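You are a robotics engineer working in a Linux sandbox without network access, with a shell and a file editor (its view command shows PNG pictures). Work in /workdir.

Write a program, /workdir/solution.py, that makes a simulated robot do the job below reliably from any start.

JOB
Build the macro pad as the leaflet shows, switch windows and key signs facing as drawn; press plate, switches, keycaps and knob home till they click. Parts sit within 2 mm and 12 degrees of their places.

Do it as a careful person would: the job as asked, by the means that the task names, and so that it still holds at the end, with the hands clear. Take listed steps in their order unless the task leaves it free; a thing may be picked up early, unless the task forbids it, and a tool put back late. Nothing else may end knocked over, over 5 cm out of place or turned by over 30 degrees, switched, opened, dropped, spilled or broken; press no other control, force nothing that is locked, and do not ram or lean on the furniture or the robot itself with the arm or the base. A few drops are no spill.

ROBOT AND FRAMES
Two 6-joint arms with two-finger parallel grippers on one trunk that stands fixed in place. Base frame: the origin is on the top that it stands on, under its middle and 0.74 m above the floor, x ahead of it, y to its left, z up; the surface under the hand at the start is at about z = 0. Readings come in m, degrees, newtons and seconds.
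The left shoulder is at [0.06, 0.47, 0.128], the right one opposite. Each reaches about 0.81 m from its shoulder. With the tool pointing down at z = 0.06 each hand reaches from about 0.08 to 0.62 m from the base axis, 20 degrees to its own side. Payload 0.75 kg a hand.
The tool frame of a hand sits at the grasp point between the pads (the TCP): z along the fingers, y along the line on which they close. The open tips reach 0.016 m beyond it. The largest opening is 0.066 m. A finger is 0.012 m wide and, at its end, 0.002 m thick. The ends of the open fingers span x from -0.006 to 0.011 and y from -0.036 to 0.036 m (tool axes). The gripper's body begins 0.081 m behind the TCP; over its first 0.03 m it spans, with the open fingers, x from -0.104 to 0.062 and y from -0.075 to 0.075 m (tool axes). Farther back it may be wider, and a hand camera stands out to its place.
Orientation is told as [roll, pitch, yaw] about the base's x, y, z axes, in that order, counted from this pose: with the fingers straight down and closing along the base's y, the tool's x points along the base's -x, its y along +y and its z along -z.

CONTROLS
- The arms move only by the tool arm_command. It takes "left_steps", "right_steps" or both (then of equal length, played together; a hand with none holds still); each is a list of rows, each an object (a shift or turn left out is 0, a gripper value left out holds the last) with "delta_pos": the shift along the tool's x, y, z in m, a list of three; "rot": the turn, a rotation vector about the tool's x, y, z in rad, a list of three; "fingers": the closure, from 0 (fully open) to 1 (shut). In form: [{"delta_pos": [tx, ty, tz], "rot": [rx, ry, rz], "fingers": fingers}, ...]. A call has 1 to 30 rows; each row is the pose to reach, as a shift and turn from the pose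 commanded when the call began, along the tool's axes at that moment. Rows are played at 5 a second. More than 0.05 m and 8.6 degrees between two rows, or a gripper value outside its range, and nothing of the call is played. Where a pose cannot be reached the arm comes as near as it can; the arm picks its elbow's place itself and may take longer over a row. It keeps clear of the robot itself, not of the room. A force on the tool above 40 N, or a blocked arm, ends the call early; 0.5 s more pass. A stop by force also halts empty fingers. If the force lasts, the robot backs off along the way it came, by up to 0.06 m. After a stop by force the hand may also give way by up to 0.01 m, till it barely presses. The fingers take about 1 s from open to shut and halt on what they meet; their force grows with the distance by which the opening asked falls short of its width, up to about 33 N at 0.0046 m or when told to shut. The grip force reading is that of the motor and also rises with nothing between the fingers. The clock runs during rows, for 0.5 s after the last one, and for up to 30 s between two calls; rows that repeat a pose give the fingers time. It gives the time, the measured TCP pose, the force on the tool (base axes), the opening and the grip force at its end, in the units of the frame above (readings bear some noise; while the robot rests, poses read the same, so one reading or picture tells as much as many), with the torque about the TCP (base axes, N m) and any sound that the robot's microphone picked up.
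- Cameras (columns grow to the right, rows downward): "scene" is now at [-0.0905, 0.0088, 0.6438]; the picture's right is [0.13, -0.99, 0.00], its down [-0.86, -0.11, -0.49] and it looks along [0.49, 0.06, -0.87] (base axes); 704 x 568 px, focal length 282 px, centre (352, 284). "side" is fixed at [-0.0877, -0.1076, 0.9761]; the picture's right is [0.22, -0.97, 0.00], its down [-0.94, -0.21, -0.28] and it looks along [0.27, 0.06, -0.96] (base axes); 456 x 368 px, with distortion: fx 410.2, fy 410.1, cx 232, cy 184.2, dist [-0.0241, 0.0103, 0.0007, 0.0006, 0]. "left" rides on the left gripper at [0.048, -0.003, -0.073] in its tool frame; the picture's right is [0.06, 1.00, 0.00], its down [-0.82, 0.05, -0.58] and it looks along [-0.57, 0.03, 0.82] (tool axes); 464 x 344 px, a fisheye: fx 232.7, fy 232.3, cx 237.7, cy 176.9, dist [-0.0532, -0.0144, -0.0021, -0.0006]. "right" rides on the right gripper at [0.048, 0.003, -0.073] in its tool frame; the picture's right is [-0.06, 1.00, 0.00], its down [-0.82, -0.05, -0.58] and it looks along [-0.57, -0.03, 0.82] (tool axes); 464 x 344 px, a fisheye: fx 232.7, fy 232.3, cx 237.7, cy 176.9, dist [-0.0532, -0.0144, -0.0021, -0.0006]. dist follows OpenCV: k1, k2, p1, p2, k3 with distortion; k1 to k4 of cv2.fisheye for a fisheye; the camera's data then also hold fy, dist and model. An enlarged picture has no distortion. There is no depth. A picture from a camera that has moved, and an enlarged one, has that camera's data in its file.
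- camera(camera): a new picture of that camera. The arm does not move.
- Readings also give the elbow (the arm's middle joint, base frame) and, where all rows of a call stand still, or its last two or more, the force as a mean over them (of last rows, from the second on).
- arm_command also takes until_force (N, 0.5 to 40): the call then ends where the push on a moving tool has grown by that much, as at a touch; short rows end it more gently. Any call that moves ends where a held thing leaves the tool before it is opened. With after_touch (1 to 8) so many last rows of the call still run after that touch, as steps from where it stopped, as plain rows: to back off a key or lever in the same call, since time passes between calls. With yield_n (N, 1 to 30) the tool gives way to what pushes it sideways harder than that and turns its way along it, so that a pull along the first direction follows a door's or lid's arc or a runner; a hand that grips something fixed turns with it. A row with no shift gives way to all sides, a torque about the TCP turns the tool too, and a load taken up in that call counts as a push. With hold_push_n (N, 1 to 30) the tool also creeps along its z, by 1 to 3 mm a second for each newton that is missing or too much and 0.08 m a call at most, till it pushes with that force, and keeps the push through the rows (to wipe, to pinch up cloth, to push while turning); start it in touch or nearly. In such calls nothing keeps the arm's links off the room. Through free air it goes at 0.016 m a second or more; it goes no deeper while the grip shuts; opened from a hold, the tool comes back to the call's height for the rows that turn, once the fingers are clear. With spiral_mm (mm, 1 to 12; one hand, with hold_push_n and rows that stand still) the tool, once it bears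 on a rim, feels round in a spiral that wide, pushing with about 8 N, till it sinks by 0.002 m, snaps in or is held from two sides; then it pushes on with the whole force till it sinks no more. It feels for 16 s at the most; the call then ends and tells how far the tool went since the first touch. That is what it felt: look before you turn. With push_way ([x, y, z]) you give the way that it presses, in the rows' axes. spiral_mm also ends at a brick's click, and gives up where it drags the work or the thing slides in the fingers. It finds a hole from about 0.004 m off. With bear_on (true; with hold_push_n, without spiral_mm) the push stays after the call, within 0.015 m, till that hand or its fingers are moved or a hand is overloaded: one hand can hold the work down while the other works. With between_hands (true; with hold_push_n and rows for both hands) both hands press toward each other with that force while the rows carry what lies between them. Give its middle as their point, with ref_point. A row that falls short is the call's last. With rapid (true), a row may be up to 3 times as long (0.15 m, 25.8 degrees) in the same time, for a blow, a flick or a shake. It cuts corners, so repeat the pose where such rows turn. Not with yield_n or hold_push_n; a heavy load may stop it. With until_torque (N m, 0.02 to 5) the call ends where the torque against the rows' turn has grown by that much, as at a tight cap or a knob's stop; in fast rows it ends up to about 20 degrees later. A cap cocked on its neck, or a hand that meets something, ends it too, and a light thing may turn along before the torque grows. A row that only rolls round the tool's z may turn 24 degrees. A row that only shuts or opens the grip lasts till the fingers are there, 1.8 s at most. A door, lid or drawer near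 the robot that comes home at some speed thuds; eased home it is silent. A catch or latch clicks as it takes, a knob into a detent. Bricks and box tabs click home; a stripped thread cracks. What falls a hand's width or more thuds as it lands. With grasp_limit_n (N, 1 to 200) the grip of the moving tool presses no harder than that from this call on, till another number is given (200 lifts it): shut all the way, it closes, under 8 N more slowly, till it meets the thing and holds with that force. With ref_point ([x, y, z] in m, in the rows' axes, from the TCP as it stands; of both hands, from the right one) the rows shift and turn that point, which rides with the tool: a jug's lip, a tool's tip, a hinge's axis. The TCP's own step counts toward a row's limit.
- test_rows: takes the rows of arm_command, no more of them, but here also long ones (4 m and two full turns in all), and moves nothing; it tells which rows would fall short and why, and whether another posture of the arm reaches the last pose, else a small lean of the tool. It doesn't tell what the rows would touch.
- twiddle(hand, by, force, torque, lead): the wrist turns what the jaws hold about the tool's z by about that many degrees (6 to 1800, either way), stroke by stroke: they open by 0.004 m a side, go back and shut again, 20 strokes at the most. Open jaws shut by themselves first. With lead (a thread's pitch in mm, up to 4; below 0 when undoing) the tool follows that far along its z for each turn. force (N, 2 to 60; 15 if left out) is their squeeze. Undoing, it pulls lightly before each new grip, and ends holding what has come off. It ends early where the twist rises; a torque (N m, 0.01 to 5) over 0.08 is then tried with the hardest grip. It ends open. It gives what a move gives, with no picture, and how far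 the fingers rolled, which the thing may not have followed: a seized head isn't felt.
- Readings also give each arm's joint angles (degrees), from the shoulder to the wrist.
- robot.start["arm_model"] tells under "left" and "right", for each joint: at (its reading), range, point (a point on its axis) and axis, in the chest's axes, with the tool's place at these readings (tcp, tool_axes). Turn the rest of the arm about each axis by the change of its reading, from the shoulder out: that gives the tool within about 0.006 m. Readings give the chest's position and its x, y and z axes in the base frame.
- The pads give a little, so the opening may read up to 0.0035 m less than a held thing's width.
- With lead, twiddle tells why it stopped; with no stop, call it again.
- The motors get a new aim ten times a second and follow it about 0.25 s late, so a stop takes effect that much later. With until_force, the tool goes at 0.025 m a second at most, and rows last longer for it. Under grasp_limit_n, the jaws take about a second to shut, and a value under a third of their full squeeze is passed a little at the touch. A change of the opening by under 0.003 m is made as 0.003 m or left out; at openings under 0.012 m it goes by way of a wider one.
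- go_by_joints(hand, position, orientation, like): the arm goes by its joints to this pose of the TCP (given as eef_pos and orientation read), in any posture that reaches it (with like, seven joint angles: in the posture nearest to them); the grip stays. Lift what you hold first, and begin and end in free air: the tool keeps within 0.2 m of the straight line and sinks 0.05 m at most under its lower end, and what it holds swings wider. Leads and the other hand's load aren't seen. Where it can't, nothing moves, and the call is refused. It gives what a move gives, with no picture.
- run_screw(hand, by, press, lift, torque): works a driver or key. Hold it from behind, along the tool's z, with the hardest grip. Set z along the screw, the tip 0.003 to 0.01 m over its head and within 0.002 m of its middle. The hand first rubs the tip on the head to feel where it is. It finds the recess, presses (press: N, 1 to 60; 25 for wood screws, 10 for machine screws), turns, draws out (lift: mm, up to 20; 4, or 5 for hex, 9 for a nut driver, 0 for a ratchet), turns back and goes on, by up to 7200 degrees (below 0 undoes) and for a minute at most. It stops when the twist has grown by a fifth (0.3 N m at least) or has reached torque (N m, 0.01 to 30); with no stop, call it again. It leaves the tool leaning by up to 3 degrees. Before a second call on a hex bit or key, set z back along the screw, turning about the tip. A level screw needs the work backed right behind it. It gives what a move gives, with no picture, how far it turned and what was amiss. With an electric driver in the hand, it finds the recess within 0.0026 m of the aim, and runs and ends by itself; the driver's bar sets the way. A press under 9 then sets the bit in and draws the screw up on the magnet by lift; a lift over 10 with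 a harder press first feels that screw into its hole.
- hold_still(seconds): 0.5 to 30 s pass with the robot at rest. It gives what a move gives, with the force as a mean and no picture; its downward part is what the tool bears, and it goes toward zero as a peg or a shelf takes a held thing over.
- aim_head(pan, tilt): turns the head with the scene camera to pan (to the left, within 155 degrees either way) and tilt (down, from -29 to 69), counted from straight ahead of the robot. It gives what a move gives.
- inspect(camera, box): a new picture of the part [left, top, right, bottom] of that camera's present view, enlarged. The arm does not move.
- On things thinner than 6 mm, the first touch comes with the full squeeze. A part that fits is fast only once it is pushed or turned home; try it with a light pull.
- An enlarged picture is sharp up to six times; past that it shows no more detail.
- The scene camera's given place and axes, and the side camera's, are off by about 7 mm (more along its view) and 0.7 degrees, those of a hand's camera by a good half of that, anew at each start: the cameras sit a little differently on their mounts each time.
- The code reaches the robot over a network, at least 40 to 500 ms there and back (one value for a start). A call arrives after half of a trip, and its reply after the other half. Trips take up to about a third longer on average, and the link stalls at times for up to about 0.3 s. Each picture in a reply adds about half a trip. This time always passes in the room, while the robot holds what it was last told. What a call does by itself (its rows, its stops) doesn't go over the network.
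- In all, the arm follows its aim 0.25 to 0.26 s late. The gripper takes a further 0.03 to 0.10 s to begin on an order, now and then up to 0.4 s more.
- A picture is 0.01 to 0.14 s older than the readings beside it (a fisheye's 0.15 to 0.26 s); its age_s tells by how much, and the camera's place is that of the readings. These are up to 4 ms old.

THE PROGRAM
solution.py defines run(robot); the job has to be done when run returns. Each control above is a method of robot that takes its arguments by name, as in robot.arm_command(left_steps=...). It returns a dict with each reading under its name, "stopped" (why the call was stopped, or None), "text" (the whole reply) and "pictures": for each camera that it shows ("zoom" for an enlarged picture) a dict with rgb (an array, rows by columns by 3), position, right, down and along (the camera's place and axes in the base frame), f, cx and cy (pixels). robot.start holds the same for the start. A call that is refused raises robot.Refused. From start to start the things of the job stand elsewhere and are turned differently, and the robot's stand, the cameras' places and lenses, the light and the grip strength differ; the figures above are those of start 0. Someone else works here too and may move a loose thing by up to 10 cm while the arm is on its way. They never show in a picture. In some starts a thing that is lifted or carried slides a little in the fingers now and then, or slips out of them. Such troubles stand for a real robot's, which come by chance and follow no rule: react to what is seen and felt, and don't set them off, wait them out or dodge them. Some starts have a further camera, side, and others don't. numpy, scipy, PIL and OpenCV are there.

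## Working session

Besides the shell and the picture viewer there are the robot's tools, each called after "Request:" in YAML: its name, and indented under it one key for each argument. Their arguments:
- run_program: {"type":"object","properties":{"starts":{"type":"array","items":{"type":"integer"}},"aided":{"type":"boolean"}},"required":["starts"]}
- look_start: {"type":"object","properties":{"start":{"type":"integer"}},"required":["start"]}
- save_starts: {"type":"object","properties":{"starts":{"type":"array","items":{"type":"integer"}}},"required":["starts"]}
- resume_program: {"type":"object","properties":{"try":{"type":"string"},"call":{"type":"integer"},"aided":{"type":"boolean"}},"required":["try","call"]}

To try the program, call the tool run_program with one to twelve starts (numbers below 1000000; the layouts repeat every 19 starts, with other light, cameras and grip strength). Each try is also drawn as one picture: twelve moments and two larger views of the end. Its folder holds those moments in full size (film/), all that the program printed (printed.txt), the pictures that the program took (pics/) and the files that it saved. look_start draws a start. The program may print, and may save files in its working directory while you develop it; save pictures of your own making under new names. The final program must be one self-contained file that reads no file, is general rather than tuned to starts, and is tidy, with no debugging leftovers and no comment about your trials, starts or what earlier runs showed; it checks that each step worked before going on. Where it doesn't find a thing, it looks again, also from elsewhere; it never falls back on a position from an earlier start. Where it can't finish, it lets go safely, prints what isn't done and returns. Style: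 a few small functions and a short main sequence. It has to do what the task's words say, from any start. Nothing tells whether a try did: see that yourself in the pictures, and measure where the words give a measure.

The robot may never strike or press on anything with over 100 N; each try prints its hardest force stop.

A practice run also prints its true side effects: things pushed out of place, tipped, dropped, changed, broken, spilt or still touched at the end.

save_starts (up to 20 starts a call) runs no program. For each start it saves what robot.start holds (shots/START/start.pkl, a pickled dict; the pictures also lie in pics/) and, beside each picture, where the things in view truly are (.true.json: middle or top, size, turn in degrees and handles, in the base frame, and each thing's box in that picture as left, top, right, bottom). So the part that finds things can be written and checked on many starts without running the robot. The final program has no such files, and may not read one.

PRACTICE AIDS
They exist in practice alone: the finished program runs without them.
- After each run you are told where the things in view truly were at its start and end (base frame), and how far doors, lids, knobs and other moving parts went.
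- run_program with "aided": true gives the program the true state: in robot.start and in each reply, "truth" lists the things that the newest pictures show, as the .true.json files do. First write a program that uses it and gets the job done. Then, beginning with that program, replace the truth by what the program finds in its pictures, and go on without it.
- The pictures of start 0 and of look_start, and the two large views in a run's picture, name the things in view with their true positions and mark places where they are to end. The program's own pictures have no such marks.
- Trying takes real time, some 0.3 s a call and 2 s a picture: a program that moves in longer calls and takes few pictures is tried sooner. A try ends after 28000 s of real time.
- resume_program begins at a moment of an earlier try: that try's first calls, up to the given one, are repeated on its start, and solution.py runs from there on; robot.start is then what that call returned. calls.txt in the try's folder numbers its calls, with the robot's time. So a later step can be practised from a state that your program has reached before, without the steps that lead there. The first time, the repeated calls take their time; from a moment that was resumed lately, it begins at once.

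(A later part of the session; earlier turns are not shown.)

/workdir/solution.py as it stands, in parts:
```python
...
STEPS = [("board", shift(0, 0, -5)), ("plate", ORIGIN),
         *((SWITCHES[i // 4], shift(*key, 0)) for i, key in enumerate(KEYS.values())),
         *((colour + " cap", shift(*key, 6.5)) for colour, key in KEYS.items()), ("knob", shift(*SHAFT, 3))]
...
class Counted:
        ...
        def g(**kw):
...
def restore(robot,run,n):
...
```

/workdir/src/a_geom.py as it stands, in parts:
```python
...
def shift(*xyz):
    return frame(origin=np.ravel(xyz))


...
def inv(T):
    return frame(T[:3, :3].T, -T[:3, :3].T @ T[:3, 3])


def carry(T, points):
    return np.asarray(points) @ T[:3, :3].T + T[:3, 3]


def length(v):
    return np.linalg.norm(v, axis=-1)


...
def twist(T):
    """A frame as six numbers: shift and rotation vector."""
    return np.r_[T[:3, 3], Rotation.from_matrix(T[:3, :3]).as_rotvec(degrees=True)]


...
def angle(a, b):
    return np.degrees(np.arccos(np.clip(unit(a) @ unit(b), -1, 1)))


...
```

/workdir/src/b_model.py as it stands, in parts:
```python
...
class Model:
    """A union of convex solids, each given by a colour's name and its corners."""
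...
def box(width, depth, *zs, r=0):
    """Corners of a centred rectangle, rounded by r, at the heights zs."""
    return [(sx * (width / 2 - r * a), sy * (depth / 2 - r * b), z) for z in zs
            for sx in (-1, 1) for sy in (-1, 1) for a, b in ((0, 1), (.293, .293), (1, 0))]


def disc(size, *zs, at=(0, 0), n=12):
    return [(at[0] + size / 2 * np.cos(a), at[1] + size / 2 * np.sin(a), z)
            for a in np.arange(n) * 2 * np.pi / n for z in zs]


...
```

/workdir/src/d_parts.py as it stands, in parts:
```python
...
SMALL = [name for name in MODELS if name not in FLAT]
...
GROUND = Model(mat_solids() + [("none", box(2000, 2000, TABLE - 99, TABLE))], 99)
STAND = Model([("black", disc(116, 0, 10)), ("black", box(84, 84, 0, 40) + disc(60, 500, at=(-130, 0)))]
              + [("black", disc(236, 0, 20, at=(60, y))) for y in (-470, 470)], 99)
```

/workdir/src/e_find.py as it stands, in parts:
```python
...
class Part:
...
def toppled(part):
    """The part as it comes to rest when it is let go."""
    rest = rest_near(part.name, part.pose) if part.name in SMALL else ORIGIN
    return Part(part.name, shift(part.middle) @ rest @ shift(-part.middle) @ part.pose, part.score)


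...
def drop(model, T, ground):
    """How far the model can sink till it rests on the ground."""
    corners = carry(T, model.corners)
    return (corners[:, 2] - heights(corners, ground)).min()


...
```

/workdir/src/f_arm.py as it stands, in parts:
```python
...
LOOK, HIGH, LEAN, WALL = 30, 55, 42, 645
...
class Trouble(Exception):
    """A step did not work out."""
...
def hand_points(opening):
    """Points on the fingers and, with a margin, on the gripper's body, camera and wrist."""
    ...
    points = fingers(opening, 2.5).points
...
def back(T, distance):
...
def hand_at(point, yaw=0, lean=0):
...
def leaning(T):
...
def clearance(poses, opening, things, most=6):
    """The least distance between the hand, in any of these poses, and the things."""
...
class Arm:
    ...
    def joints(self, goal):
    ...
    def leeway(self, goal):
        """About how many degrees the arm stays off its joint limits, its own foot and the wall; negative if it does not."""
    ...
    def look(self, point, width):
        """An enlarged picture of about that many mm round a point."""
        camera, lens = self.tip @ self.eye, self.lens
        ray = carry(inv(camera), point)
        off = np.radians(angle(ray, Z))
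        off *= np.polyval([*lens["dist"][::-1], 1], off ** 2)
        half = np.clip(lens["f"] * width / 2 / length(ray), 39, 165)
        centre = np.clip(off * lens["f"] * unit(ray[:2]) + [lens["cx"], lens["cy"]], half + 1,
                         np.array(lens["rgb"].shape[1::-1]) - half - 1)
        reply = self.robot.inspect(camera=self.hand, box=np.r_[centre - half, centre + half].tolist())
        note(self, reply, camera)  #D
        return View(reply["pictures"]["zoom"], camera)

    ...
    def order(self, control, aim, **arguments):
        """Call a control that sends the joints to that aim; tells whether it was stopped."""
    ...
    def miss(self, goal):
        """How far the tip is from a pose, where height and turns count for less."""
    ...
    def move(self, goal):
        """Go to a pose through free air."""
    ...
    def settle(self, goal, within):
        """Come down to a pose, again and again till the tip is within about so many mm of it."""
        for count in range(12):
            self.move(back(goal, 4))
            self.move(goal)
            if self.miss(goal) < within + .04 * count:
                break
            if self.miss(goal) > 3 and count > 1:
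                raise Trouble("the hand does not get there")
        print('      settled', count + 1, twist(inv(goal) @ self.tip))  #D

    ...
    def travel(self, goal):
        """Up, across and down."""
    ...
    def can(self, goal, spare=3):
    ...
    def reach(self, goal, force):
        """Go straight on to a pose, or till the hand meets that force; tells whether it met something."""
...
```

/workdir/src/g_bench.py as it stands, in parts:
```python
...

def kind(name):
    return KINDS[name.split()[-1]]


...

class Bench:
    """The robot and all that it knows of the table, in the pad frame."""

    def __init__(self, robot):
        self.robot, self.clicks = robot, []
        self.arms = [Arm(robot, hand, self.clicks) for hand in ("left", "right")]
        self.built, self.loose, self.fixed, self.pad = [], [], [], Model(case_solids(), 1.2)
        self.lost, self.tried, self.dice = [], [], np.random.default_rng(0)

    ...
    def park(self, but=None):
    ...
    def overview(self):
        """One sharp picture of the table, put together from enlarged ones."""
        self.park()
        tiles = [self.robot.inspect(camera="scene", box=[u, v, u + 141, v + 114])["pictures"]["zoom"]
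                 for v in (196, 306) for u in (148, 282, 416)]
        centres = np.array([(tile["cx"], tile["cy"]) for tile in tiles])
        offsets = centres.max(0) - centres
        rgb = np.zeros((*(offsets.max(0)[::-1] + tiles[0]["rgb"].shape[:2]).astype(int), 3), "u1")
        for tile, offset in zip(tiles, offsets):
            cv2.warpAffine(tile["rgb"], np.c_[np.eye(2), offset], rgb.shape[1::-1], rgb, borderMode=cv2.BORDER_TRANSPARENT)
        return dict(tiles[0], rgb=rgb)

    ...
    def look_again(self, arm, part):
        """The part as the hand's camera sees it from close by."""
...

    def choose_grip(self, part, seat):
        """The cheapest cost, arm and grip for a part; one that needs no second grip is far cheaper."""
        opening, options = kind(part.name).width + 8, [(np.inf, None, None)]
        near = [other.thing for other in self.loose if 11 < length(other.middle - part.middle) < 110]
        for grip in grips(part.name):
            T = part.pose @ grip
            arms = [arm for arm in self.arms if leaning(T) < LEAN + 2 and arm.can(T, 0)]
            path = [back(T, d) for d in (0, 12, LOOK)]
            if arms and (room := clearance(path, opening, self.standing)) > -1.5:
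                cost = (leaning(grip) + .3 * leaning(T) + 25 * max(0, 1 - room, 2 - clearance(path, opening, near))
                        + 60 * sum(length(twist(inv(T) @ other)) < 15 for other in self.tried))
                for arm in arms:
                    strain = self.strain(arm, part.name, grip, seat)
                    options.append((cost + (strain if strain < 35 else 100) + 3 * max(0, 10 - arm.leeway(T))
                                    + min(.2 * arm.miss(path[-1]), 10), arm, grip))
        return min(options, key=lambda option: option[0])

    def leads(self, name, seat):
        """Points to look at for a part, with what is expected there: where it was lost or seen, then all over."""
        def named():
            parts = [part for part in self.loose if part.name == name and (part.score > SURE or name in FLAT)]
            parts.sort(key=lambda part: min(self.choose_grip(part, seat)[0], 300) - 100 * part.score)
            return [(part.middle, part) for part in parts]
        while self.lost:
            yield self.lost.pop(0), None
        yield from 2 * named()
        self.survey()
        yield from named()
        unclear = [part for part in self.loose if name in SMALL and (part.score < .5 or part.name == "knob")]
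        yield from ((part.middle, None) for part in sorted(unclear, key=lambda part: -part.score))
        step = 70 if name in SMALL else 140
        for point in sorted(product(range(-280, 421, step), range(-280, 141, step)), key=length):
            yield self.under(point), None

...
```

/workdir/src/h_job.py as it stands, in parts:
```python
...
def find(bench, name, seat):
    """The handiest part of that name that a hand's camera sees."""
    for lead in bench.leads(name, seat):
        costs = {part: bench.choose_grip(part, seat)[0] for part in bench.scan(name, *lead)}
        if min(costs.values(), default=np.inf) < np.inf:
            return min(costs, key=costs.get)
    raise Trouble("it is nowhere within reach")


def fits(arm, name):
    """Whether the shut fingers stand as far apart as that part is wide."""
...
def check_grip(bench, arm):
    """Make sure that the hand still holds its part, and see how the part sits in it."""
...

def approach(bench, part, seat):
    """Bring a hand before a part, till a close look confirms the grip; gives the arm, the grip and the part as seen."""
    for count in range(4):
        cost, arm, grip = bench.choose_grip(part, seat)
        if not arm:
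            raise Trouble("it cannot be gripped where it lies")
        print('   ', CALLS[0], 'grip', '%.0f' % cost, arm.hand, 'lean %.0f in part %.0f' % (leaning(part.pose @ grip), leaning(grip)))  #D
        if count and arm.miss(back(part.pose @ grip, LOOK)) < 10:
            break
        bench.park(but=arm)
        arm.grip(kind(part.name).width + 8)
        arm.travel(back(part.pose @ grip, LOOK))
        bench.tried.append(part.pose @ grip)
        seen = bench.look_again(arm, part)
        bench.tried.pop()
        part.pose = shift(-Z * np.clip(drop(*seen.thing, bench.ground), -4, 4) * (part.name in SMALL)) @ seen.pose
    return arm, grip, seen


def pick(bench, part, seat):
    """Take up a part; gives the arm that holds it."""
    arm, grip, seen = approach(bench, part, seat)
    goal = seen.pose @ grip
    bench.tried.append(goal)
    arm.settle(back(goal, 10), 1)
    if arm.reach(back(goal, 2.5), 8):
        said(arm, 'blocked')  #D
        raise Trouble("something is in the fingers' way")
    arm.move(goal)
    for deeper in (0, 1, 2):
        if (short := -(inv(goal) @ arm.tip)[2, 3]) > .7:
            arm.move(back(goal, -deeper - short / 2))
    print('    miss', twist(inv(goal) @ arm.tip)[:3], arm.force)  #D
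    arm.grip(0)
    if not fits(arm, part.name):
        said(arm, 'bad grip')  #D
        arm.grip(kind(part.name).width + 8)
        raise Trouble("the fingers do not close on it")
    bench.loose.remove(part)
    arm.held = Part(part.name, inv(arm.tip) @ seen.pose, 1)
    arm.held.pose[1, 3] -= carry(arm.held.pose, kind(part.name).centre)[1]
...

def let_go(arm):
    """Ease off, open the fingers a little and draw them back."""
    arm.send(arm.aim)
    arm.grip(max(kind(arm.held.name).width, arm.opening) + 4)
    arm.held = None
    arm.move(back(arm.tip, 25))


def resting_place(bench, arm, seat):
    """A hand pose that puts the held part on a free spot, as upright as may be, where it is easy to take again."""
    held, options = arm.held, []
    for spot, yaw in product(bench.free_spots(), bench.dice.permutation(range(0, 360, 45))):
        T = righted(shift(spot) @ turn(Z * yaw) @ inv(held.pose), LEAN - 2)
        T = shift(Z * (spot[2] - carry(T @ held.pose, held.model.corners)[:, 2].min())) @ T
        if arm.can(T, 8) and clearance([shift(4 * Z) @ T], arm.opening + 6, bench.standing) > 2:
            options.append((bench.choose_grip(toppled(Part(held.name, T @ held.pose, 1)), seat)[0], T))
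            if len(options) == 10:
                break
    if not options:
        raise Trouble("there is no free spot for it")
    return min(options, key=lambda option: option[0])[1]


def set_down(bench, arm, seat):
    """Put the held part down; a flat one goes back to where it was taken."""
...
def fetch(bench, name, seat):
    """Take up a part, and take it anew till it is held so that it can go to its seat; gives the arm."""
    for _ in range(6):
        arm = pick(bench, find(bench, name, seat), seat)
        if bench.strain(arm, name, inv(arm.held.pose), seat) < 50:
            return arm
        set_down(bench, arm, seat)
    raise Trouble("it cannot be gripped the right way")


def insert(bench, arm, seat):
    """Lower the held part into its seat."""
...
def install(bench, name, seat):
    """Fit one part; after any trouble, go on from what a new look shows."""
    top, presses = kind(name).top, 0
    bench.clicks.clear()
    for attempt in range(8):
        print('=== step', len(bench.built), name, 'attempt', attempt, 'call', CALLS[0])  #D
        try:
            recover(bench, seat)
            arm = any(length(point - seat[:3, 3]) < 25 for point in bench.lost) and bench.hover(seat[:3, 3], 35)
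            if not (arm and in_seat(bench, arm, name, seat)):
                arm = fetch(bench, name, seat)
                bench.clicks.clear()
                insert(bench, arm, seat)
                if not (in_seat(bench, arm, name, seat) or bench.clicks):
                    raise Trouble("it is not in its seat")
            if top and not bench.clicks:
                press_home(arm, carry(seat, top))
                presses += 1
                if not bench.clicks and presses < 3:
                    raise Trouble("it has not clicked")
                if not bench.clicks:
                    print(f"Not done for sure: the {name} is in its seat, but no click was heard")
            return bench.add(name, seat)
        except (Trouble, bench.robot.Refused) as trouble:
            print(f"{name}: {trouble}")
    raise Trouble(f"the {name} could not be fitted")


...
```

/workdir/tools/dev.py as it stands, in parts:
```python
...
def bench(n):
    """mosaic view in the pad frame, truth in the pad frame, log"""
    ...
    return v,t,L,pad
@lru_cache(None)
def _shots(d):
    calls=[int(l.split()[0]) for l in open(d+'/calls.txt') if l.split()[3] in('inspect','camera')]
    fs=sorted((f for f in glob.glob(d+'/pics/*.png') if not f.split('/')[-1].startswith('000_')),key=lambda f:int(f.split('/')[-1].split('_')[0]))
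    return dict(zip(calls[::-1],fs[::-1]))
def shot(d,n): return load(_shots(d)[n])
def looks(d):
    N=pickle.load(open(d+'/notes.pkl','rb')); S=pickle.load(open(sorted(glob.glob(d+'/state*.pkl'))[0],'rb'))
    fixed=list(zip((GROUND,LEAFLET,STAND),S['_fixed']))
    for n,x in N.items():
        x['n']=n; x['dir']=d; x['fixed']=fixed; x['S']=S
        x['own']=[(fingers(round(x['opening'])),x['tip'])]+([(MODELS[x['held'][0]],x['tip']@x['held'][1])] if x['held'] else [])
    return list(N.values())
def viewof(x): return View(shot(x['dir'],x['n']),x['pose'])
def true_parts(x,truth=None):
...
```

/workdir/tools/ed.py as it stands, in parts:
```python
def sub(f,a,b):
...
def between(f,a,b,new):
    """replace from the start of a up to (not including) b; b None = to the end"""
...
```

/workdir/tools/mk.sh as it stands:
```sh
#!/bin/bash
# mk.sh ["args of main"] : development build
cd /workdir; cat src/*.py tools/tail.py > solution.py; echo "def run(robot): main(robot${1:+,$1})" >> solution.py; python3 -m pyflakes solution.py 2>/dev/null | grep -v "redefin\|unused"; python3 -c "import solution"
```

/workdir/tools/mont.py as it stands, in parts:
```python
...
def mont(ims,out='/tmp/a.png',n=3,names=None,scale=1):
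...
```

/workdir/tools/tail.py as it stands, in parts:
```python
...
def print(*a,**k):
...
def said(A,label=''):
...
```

View /tmp/a.png

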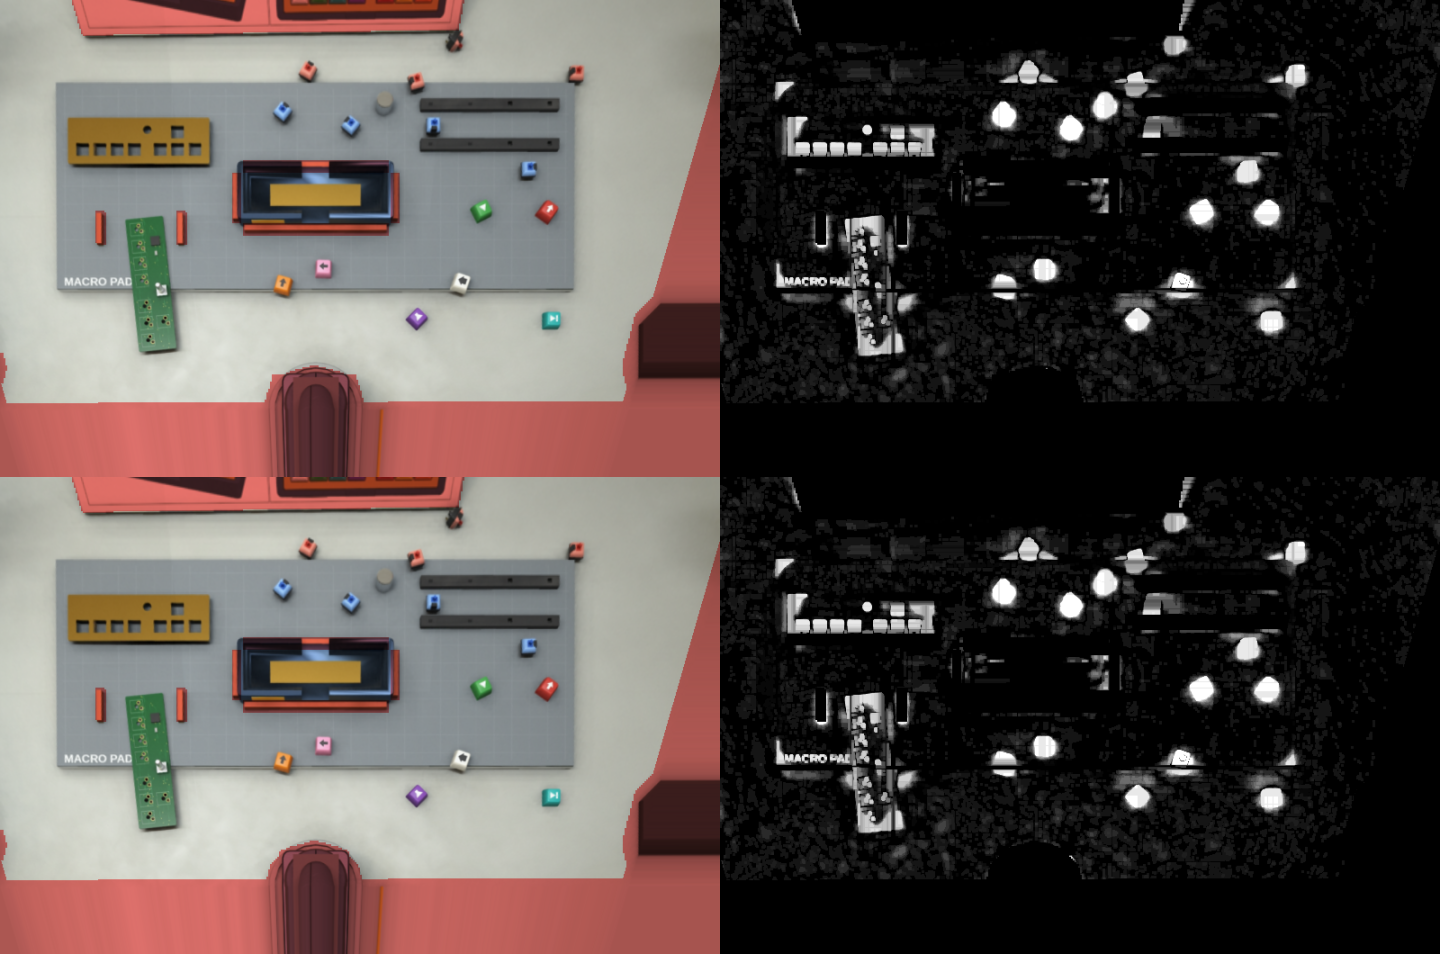

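```bash
cd /workdir; mkdir -p old/src7; cp src/* old/src7/; cat tools/ed.py; cat > /tmp/e1.py <<'E'
import sys; sys.path.insert(0,'tools')
from ed import *
sub('d_parts','''STAND = Model([("black", disc(116, 0, 10)), ("black", box(84, 84, 0, 40) + disc(60, 500, at=(-130, 0)))]
              + [("black", disc(236, 0, 20, at=(60, y))) for y in (-470, 470)], 99)''',
'''STAND = Model([("black", corners) for corners in (
    disc(106, 0, 42), box(70, 70, 42, 60) + box(56, 56, 110), disc(50, 100) + disc(54, 500, at=(-140, 0)),
    *(disc(236, 0, 20, at=(60, y)) for y in (-470, 470)))], 99)''')
sub('f_arm','''        """An enlarged picture of about that many mm round a point."""
''','''        """An enlarged picture of about that many mm round a point, taken at rest, since pictures come late."""
        self.order(self.robot.hold_still, self.aim, seconds=.5)
''')
sub('f_arm','''            if self.miss(goal) > 3 and count > 1:
''','''            if self.miss(goal) > 3 and count > 1:
                print('      unsettled', self.hand, twist(inv(goal) @ self.tip), self.joints(goal), self.q, self.aim)  #D
''')
sub('g_bench','for v in (196, 306) for u','for v in (196, 306, 416) for u')
between('g_bench','@lru_cache(None)\ndef grips','class Bench:','''@lru_cache(None)
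def face_poses(name):
    """Tip frames, counted from the part, that close on two of its opposite faces."""
    return [back(hand_at(kind(name).centre, yaw, lean), -1 - 2 * abs(np.sin(np.radians(lean))))
            for yaw in kind(name).yaws for lean in (range(-180, 180, 6) if name in SMALL else [0])]


def rough_poses(part):
    """Tip frames, counted from the part, that close on it anyhow: good enough to get it out of a corner."""
    return [inv(part.pose) @ back(hand_at(part.middle, yaw, lean), height)
            for yaw, lean, height in product(range(0, 360, 20), range(-36, 37, 18), (-2.5, 1.5))]


''')
sub('g_bench','''

def kind(name):''','''Grip = namedtuple("Grip", "cost arm pose opening rough", defaults=[None] * 4)


def kind(name):''')
between('g_bench','    def choose_grip','    def leads','''    def grips(self, part, seat, rough=False):
        """The grips that the arms can take on a part; one that needs no second grip is far cheaper."""
        opening = kind(part.name).width + (16 if rough else 8)
        near = [other.thing for other in self.loose if 11 < length(other.middle - part.middle) < 110]
        for pose in rough_poses(part) if rough else face_poses(part.name):
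            T = part.pose @ pose
            arms = [arm for arm in self.arms if leaning(T) < LEAN + 2 and arm.can(T, 0)]
            path = [back(T, d) for d in (0, 12, LOOK)]
            if arms and (room := clearance(path, opening, self.standing)) > -1.5:
                risk = (.3 * leaning(T) + 25 * max(0, 1 + 2 * rough - room, 2 - clearance(path, opening, near))
                        + 60 * sum(length(twist(inv(T) @ other)) < 15 for other in self.tried))
                for arm in arms:
                    strain = 0 if rough else self.strain(arm, part.name, pose, seat)
                    effort = detour(part) if rough else leaning(pose) + (strain if strain < 35 else 100)
                    way = 3 * max(0, 10 - arm.leeway(T)) + min(.2 * arm.miss(path[-1]), 10)
                    yield Grip(risk + effort + way, arm, pose, opening, rough)

    def choose_grip(self, part, seat):
        """The cheapest grip; its cost is infinite if there is none."""
        options = [Grip(np.inf), *self.grips(part, seat)]
        if part.name in SMALL and all(grip.cost > detour(part) for grip in options):
            options += self.grips(part, seat, rough=True)
        return min(options, key=lambda grip: grip.cost)

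''')
sub('g_bench','''class Bench:''','''def detour(part):
    """What a rough grip costs."""
    return 140 + angle(part.pose[:3, 2], Z)


class Bench:''')
sub('g_bench','min(self.choose_grip(part, seat)[0], 300)','min(self.choose_grip(part, seat).cost, 400)')
sub('h_job','bench.choose_grip(part, seat)[0] for part in bench.scan','bench.choose_grip(part, seat).cost for part in bench.scan')
between('h_job','def approach','def let_go','''def approach(bench, part, seat):
    """Bring a hand before a part, till a close look confirms the grip; gives the grip and the part as seen."""
    for count in range(4):
        grip = bench.choose_grip(part, seat)
        if not (arm := grip.arm):
            raise Trouble("it cannot be gripped where it lies")
        goal = part.pose @ grip.pose
        print('   ', CALLS[0], 'grip', '%.0f' % grip.cost, arm.hand, 'rough' * grip.rough, 'lean %.0f in part %.0f' % (leaning(goal), leaning(grip.pose)))  #D
        if count and arm.miss(back(goal, LOOK)) < 10:
            break
        bench.park(but=arm)
        arm.grip(grip.opening)
        arm.travel(back(goal, LOOK))
        bench.tried.append(goal)
        seen = bench.look_again(arm, part)
        bench.tried.pop()
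        part.pose = shift(-Z * np.clip(drop(*seen.thing, bench.ground), -4, 4) * (part.name in SMALL)) @ seen.pose
    return grip, seen


def pick(bench, part, seat):
    """Take up a part; gives the grip."""
    grip, seen = approach(bench, part, seat)
    arm, goal = grip.arm, seen.pose @ grip.pose
    if abs(arm.opening - grip.opening) > 3:
        arm.grip(grip.opening)
    bench.tried.append(goal)
    arm.settle(back(goal, 10), 1)
    if arm.reach(back(goal, 2.5), 8):
        said(arm, 'blocked')  #D
        raise Trouble("something is in the fingers' way")
    arm.move(goal)
    for deeper in (0, 1, 2):
        if (short := -(inv(goal) @ arm.tip)[2, 3]) > .7:
            arm.move(back(goal, -deeper - short / 2))
    print('    miss', twist(inv(goal) @ arm.tip)[:3], arm.force)  #D
    arm.grip(0)
    if not (arm.opening > 6 if grip.rough else fits(arm, part.name)):
        said(arm, 'bad grip')  #D
        arm.grip(grip.opening)
        raise Trouble("the fingers do not close on it")
    bench.loose.remove(part)
    arm.held = Part(part.name, inv(arm.tip) @ seen.pose, 1)
    arm.held.pose[1, 3] -= carry(arm.held.pose, kind(part.name).centre)[1]
    arm.move(shift(25 * Z) @ arm.tip)
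    if not grip.rough:
        check_grip(bench, arm)
    return grip


''')
between('h_job','''        T = shift(Z * (spot[2] - carry(T @ held.pose''','''            if len(options) == 10:''','''        points = np.vstack([carry(held.pose, held.model.corners), hand_points(round(arm.opening + 6)) - 1.5 * Z])
        T = shift(Z * (spot[2] - carry(T, points)[:, 2].min())) @ T
        if arm.can(T, 8) and clearance([shift(4 * Z) @ T], arm.opening + 6, bench.standing) > 2:
            grips = bench.grips(toppled(Part(held.name, T @ held.pose, 1)), seat)
            options.append((min((grip.cost for grip in grips), default=np.inf), T))
''')
sub('h_job','''        arm = pick(bench, find(bench, name, seat), seat)
        if bench.strain(arm, name, inv(arm.held.pose), seat) < 50:
            return arm
        set_down(bench, arm, seat)''','''        grip = pick(bench, find(bench, name, seat), seat)
        if not grip.rough and bench.strain(grip.arm, name, inv(grip.arm.held.pose), seat) < 50:
            return grip.arm
        set_down(bench, grip.arm, seat)''')
sub('h_job','for attempt in range(8)','for attempt in range(12)')
E
python3 /tmp/e1.py && tools/mk.sh "cap=2600"
```

```text
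def sub(f,a,b):
    f='/workdir/src/'+f; s=open(f).read(); assert s.count(a)==1,(f,s.count(a),a); open(f,'w').write(s.replace(a,b))
def between(f,a,b,new):
    """replace from the start of a up to (not including) b; b None = to the end"""
    f='/workdir/src/'+f; s=open(f).read(); assert s.count(a)==1,(f,s.count(a),a); i=s.index(a); j=len(s) if b is None else s.index(b,i+len(a)); open(f,'w').write(s[:i]+new+s[j:])Traceback (most recent call last):
  File "/tmp/e1.py", line 3, in <module>
    sub('d_parts','''STAND = Model([("black", disc(116, 0, 10)), ("black", box(84, 84, 0, 40) + disc(60, 500, at=(-130, 0)))]
    ~~~^^^^^^^^^^^^^^^^^^^^^^^^^^^^^^^^^^^^^^^^^^^^^^^^^^^^^^^^^^^^^^^^^^^^^^^^^^^^^^^^^^^^^^^^^^^^^^^^^^^^^^^^^^^^^^^^^^^^^^
                  + [("black", disc(236, 0, 20, at=(60, y))) for y in (-470, 470)], 99)''',
                  ^^^^^^^^^^^^^^^^^^^^^^^^^^^^^^^^^^^^^^^^^^^^^^^^^^^^^^^^^^^^^^^^^^^^^^^^^
    '''STAND = Model([("black", corners) for corners in (
    ^^^^^^^^^^^^^^^^^^^^^^^^^^^^^^^^^^^^^^^^^^^^^^^^^^^^^
        disc(106, 0, 42), box(70, 70, 42, 60) + box(56, 56, 110), disc(50, 100) + disc(54, 500, at=(-140, 0)),
        ^^^^^^^^^^^^^^^^^^^^^^^^^^^^^^^^^^^^^^^^^^^^^^^^^^^^^^^^^^^^^^^^^^^^^^^^^^^^^^^^^^^^^^^^^^^^^^^^^^^^^^
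        *(disc(236, 0, 20, at=(60, y)) for y in (-470, 470)))], 99)''')
        ^^^^^^^^^^^^^^^^^^^^^^^^^^^^^^^^^^^^^^^^^^^^^^^^^^^^^^^^^^^^^^^
  File "/workdir/tools/ed.py", line 2, in sub
    f='/workdir/src/'+f; s=open(f).read(); assert s.count(a)==1,(f,s.count(a),a); open(f,'w').write(s.replace(a,b))
                           ~~~~^^^
FileNotFoundError: [Errno 2] No such file or directory: '/workdir/src/d_parts'
```

```bash
cd /workdir; sed -i "s|f='/workdir/src/'+f;|f='/workdir/src/'+f.removesuffix('.py')+'.py';|" tools/ed.py; python3 /tmp/e1.py && tools/mk.sh "cap=2600"; cat > /tmp/t3.py <<'E'
import sys; sys.path.insert(0,'/workdir')
import os; os.chdir('/tmp')
from solution import *
import builtins; print=builtins.print
class R:
    Refused=Exception
for run,name in (('034_start41','yellow cap'),('034_start38','red switch'),('034_start40','red switch')):
    n=int(sorted(glob.glob(f'/workdir/runs/{run}/state*.pkl'))[-1][-8:-4]); B=restore(R(),run,n); B.tried=[]
    seat=STEPS[len(B.built)][1]
    for p in B.loose:
        if p.name==name and p.score>.4:
            t=time.time(); f=min([Grip(np.inf),*B.grips(p,seat)],key=lambda g:g.cost); t1=time.time(); r=sorted(B.grips(p,seat,True),key=lambda g:g.cost); t2=time.time()
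            print(run,p.middle.round(),'tilt %.0f'%angle(p.pose[:3,2],Z),'face %.0f'%f.cost,'rough',len(r),[(round(g.cost),g.arm.hand[0],round(leaning(p.pose@g.pose))) for g in r[:4]],'%.1f %.1f'%(t1-t,t2-t1))
E
python3 /tmp/t3.py
```

```text
034_start41 [  73. -246.  -24.] tilt 1 face 188 rough 26 [(151, 'r', 0), (151, 'r', 0), (162, 'r', 36), (162, 'r', 36)] 0.2 0.5
034_start38 [214. 143. -21.] tilt 32 face inf rough 56 [(190, 'r', 0), (190, 'r', 0), (215, 'r', 36), (218, 'r', 0)] 0.1 0.4
034_start40 [180. 137. -18.] tilt 123 face 298 rough 103 [(280, 'r', 0), (280, 'r', 0), (300, 'r', 0), (300, 'r', 0)] 0.1 0.4
```

```bash
cd /workdir; tools/mk.sh "run='034_start40',n=281,last=6,cap=900"
```

```text
(no output)
```

Request:
resume_program:
  try: "034_start40"
  call: 281

```text
start 40: the program ran to its end; ended at 872 s after 256 calls; force stops 0; side effects: none; picture: runs/035_start40/film.png
truly, at the start (base frame, m): green circuit board middle [0.178, 0.259, 0.021], turned -18.0 degrees; brass switch plate middle [0.3, 0.245, 0.018], turned -90.0 degrees; red pad switch middle [0.38, -0.129, 0.007], turned 3.0 degrees; red pad switch middle [0.385, 0.094, 0.009], turned -67.0 degrees; red pad switch middle [0.315, -0.131, 0.019], turned -15.0 degrees; red pad switch middle [0.289, -0.262, 0.008], turned -4.0 degrees; blue pad switch middle [0.343, 0.142, 0.019], turned 77.0 degrees; blue pad switch middle [0.387, -0.145, 0.008], turned 93.0 degrees; blue pad switch middle [0.356, 0.053, 0.019], turned 79.0 degrees; blue pad switch middle [0.417, -0.205, 0.007], turned 45.0 degrees; white pad keycap middle [0.042, -0.083, 0.006], turned -83.0 degrees; green pad keycap middle [0.143, -0.143, 0.016], turned 158.0 degrees; teal pad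 keycap middle [0.22, -0.294, 0.006], turned 84.0 degrees; purple pad keycap middle [0.179, 0.022, 0.016], turned -100.0 degrees; red pad keycap middle [0.108, -0.239, 0.006], turned -170.0 degrees; yellow pad keycap middle [0.063, -0.143, 0.006], turned 59.0 degrees
truly, at the end (base frame, m): green circuit board middle [0.24, 0.051, 0.033], turned -90.0 degrees; brass switch plate middle [0.24, 0.05, 0.028], turned -90.0 degrees; red pad switch middle [0.23, 0.074, 0.03], turned -90.0 degrees; red pad switch middle [0.23, 0.112, 0.03], turned -90.0 degrees; red pad switch middle [0.23, 0.055, 0.03], turned -90.0 degrees; red pad switch middle [0.23, 0.093, 0.03], turned -90.0 degrees; blue pad switch middle [0.343, 0.142, 0.019], turned 77.0 degrees; blue pad switch middle [0.389, -0.146, 0.008], turned 92.0 degrees; blue pad switch middle [0.356, 0.053, 0.019], turned 79.0 degrees; blue pad switch middle [0.417, -0.205, 0.007], turned 45.0 degrees; white pad keycap middle [0.042, -0.083, 0.006], turned -83.0 degrees; green pad keycap middle [0.143, -0.143, 0.016], turned 158.0 degrees; teal pad keycap middle [0.22, -0.294, 0.006], turned 84.0 degrees; purple pad keycap middle [0.179, 0.022, 0.016], turned -100.0 degrees; red pad keycap middle [0.108, -0.239, 0.006], turned -170.0 degrees; yellow pad keycap middle [0.063, -0.143, 0.006], turned 59.0 degrees
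Not done 
Ended 6 calls 535 cpu 96
```

```bash
cd /workdir; cut -c1-170 runs/035_start40/log.txt | grep -v "survey\|part off\|settled [123] "; tools/mk.sh "run='034_start41',n=789,last=16,cap=1200"
```

```text
== checkpoint 281 built 4 cpu 1
=== step 4 red switch attempt 0 call 281
    293 right scan [177. 134. -12.] red switch 0.63 [179. 135. -12.] t122; blue switch 0.53 [198. 144. -20.] t37; knob 0.38 [177. 133. -10.] t90;
    293 grip 201 left  lean 44 in part 78
    304 again [ 5.06  8.54  3.63 -1.56  0.56  1.49] 0.37 t123
    304 grip 368 right rough lean 0 in part 123
    315 again [-3.05  0.54 -0.71 -0.15  0.04 -0.25] 0.63 t124
    315 grip 272 right rough lean 0 in part 124
    miss [-1.4   0.89 -1.06] [ 0.  -0.9 15.3]
    324 set down [ 19.96  80.   -10.9  -68.93 -69.83  69.83] tilt 90
    331 landed tip [20.13 80.07 -9.48] F [1.1 1.7 1.8] w 13.5 t 558 stopped in row 4 (right hand): F; the commanded po
    miss [1.34 0.48 0.34]
    345 left scan [ 19.  80. -11.] blue switch 0.70 [ -2. 116. -10.] t1; red switch 0.69 [  9.  83. -12.] t122;
    345 grip 201 left  lean 44 in part 78
    353 again [-0.43 -0.1  -0.1  -1.44 -0.58  0.43] 0.44 t123
    353 grip 196 left  lean 39 in part 84
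    miss [ 0.23  0.55 -0.2 ] [-2.3  3.4  1.4]
    361 held [ 0.13  0.1  -1.06 -0.11  0.09 -0.27] 0.62 w 14.5
    361 set down [ 20.    80.55 -10.25 -31.    -0.01   0.04] tilt 31
    369 landed tip [ 21.06  83.46 -13.18] F [ 0.2 -0.2  0.7] w 14.5 t 617 stopped in row 4 (left hand): F; the commanded pos
    miss [-0.43  1.1   1.82]
    379 left scan [20. 81. -9.] red switch 0.87 [20. 80. -9.] t30; blue switch 0.59 [ -2. 117. -10.] t1;
    379 grip 14 left  lean 30 in part 0
    386 again [ 0.46  1.18 -0.99 -1.84 -0.54 -1.  ] 0.72 t32
    386 grip 10 left  lean 32 in part 0
      settled 7 [ 0.14  0.87  1.29  0.18 -0.06 -0.11]
    401 blocked tip [20.21 83.74 -3.83] F [-4.6  5.7 -0.6] w 23.8 t 659 stopped in row 2 (left hand): F; the commanded pos
red switch: something is in the fingers' way
=== step 4 red switch attempt 1 call 401
    409 left scan [21. 80. -9.] red switch 0.88 [20. 80. -9.] t30; blue switch 0.58 [ -2. 117. -10.] t1;
    409 grip 19 left  lean 30 in part 0
    415 again [ 0.57  0.98 -0.97 -1.17 -0.24 -0.97] 0.68 t31
    415 grip 10 left  lean 31 in part 0
    miss [-0.31  0.02  0.07] [ 5.4 -7.  -0.6]
    425 held [ 0.22 -1.29  2.13 -0.02  0.04 -0.11] 0.77 w 14.5
    431 held [-0.48  0.01 -0.92  0.23 -0.1  -0.24] 0.81 w 14.5
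    433 pad [ 0.16 -0.13  0.18  0.2 ] 0.71
    436 reach tip [-24.13  -9.76   0.37] F [-0.2 -0.9  3.1] w 14.5 t 707 stopped in row 4 (left hand): F; the commanded pos
   HEARD 437 heard: snap
    437 push tip [-23.9   -9.69  -0.61] F [ 1.6 -7.1 13.5] w 14.5 t 710 
    442 pad [-0.16 -0.05 -0.07  0.07] 0.71
    442 seated [ 0.5   0.1  -0.07 -0.05 -0.38 -0.85] off 0.7 0.66 clicks 1
== checkpoint 442 built 5 cpu 44
=== step 5 red switch attempt 0 call 442
    463 left scan [ 89.  75. -11.] red switch 0.94 [ 91.  76. -11.] t122;
    463 grip 203 left  lean 38 in part 84
    470 again [ 0.06 -0.95  0.57  1.2  -0.85  0.11] 0.83 t123
    470 grip 196 left  lean 39 in part 84
    miss [ 0.54  0.13 -0.25] [-1.8  3.8  0.5]
    479 held [ 0.24  0.21 -0.25  0.32  0.79  0.54] 0.82 w 14.5
    479 set down [ 40.79  99.19 -11.76  29.38  12.14  43.79] tilt 31
    486 landed tip [ 42.03  98.22 -13.56] F [-1.9  2.1 -0.2] w 14.5 t 804 stopped in row 4 (left hand): F; the commanded pos
    miss [ 0.01  0.3  -0.21]
    497 left scan [ 41.  99. -11.] red switch 0.92 [ 40. 101. -11.] t31; blue switch 0.67 [ -2. 117. -10.] t2;
    497 grip 39 right  lean 31 in part 0
    507 again [-1.72 -1.56  1.9  -0.11  0.02  0.61] 0.87 t31
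    507 grip 30 right  lean 31 in part 0
    miss [-0.82 -0.05  0.56] [-1.2 -3.7  0.3]
    515 held [-0.1   1.15 -0.06 -0.28 -0.52  0.1 ] 0.77 w 14.5
    522 held [ 0.14 -0.94 -2.96 -0.13  0.17  0.37] 0.65 w 14.5
    524 pad [-0.86 -1.05  0.95  0.2 ] 0.73
   HEARD 527 heard: snap
    527 reach tip [ -3.88 -10.33   0.02] F [ 0.5 -0.8 -2.8] w 14.5 t 861 stopped in row 4 (right hand): F; the commanded po
    532 pad [ 0.49 -0.3   0.21 -0.03] 0.73
    532 seated [ 0.22 -0.25 -0.17 -0.01 -0.39 -0.43] off 0.4 0.61 clicks 1
Not done 
== checkpoint 535 built 6 cpu 96
Ended 6 calls 535 cpu 96
```

Request:
resume_program:
  try: "034_start41"
  call: 789

```text
start 41: the program ran to its end; ended at 1638 s after 84 calls; force stops 0; side effects: none; picture: runs/036_start41/film.png
truly, at the start (base frame, m): green circuit board middle [0.145, 0.184, 0.021], turned -174.0 degrees; brass switch plate middle [0.3, 0.195, 0.018], turned -90.0 degrees; red pad switch middle [0.383, 0.008, 0.009], turned 61.0 degrees; red pad switch middle [0.364, -0.111, 0.019], turned -164.0 degrees; red pad switch middle [0.417, -0.157, 0.008], turned 151.0 degrees; red pad switch middle [0.38, -0.292, 0.009], turned 179.0 degrees; blue pad switch middle [0.316, -0.13, 0.019], turned -90.0 degrees; blue pad switch middle [0.331, 0.036, 0.019], turned 50.0 degrees; blue pad switch middle [0.316, -0.039, 0.019], turned 141.0 degrees; blue pad switch middle [0.268, -0.235, 0.019], turned 2.0 degrees; white pad keycap middle [0.145, -0.162, 0.016], turned -19.0 degrees; green pad keycap middle [0.225, -0.185, 0.016], turned -153.0 degrees; teal pad keycap middle [0.107, -0.267, 0.006], turned -90.0 degrees; purple pad keycap middle [0.109, -0.115, 0.006], turned -135.0 degrees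; red pad keycap middle [0.224, -0.258, 0.016], turned 144.0 degrees; yellow pad keycap middle [-0.005, -0.074, 0.006], turned 40.0 degrees
truly, at the end (base frame, m): green circuit board middle [0.241, -0.001, 0.033], turned -90.0 degrees; brass switch plate middle [0.241, 0.0, 0.028], turned -90.0 degrees; red pad switch middle [0.231, 0.004, 0.03], turned -90.0 degrees; red pad switch middle [0.231, 0.062, 0.03], turned -90.0 degrees; red pad switch middle [0.231, 0.023, 0.03], turned -90.0 degrees; red pad switch middle [0.231, 0.042, 0.03], turned -90.0 degrees; blue pad switch middle [0.25, -0.043, 0.031], turned -90.0 degrees; blue pad switch middle [0.231, -0.043, 0.031], turned -90.0 degrees; blue pad switch middle [0.231, -0.024, 0.03], turned -90.0 degrees; blue pad switch middle [0.231, -0.062, 0.03], turned -90.0 degrees; white pad keycap middle [0.231, 0.062, 0.041], turned -91.0 degrees; green pad keycap middle [0.231, 0.042, 0.041], turned -90.0 degrees; teal pad keycap middle [0.197, 0.022, 0.018], turned -90.0 degrees; purple pad keycap middle [0.231, 0.005, 0.042], turned -89.0 degrees; red pad keycap middle [0.174, -0.048, 0.016], turned 135.0 degrees; yellow pad keycap middle [-0.005, -0.074, 0.006], turned 40.0 degrees
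Not done the yellow cap could not be fitted
Ended 15 calls 858 cpu 50
```

```bash
cd /workdir; cut -c1-170 runs/036_start41/log.txt | grep -v "survey\|part off\|settled [123] " | head -40; python3 - <<'E'
import sys; sys.path.insert(0,'tools')
from mont import mont
import cv2,glob
fs=sorted(glob.glob('runs/034_start*/end.png'))+['runs/036_start41/end.png']
mont([cv2.imread(f)[...,::-1] for f in fs],n=3,scale=.65,names=[f[5:16] for f in fs])
E
```

```text
== checkpoint 789 built 15 cpu 3
=== step 15 yellow cap attempt 0 call 789
    810 right scan [  74. -245.  -24.] yellow cap 0.95 [  73. -247.  -24.] t1;
    810 grip 151 right rough lean 0 in part 1
   REFUSED 815 go_by_joints it found no way there; nothing moved [-0.01 -0.07  0.11] [ 2.67 -1.18 90.13]
   STOP 816 go_by_joints stopped (right hand): the arm was blocked (hand on the robot's body)
yellow cap: stopped (right hand): the arm was blocked (hand on the robot's body); the commanded pose is now the measured one
=== step 15 yellow cap attempt 1 call 816
   REFUSED 819 go_by_joints it found no way there; nothing moved [-0.01 -0.07  0.11] [ 2.26 -1.32 90.51]
   STOP 820 go_by_joints stopped (right hand): the arm was blocked (hand on the robot's body)
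yellow cap: stopped (right hand): the arm was blocked (hand on the robot's body); the commanded pose is now the measured one
=== step 15 yellow cap attempt 2 call 820
   REFUSED 822 go_by_joints it found no way there; nothing moved [-0.01 -0.07  0.11] [ 2.67 -1.32 90.45]
   STOP 823 go_by_joints stopped (right hand): the arm was blocked (hand on the robot's body)
yellow cap: stopped (right hand): the arm was blocked (hand on the robot's body); the commanded pose is now the measured one
=== step 15 yellow cap attempt 3 call 823
   REFUSED 825 go_by_joints it found no way there; nothing moved [-0.01 -0.07  0.11] [ 2.25 -1.34 90.49]
   STOP 826 go_by_joints stopped (right hand): the arm was blocked (hand on the robot's body)
yellow cap: stopped (right hand): the arm was blocked (hand on the robot's body); the commanded pose is now the measured one
=== step 15 yellow cap attempt 4 call 826
   REFUSED 828 go_by_joints it found no way there; nothing moved [-0.01 -0.07  0.11] [ 2.61 -1.31 90.34]
   STOP 829 go_by_joints stopped (right hand): the arm was blocked (hand on the robot's body)
yellow cap: stopped (right hand): the arm was blocked (hand on the robot's body); the commanded pose is now the measured one
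=== step 15 yellow cap attempt 5 call 829
   REFUSED 831 go_by_joints it found no way there; nothing moved [-0.01 -0.07  0.11] [ 2.67 -1.34 90.28]
   STOP 832 go_by_joints stopped (right hand): the arm was blocked (hand on the robot's body)
yellow cap: stopped (right hand): the arm was blocked (hand on the robot's body); the commanded pose is now the measured one
=== step 15 yellow cap attempt 6 call 832
   REFUSED 834 go_by_joints it found no way there; nothing moved [-0.01 -0.07  0.11] [ 2.27 -1.33 90.53]
   STOP 835 go_by_joints stopped (right hand): the arm was blocked (hand on the robot's body)
yellow cap: stopped (right hand): the arm was blocked (hand on the robot's body); the commanded pose is now the measured one
=== step 15 yellow cap attempt 7 call 835
   REFUSED 837 go_by_joints it found no way there; nothing moved [-0.01 -0.07  0.11] [ 2.76 -1.29 90.34]
   STOP 838 go_by_joints stopped (right hand): the arm was blocked (hand on the robot's body)
yellow cap: stopped (right hand): the arm was blocked (hand on the robot's body); the commanded pose is now the measured one
=== step 15 yellow cap attempt 8 call 838
   REFUSED 840 go_by_joints it found no way there; nothing moved [-0.01 -0.07  0.11] [ 2.71 -1.32 90.31]
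   STOP 841 go_by_joints stopped (right hand): the arm was blocked (hand on the robot's body)
yellow cap: stopped (right hand): the arm was blocked (hand on the robot's body); the commanded pose is now the measured one
=== step 15 yellow cap attempt 9 call 841
```

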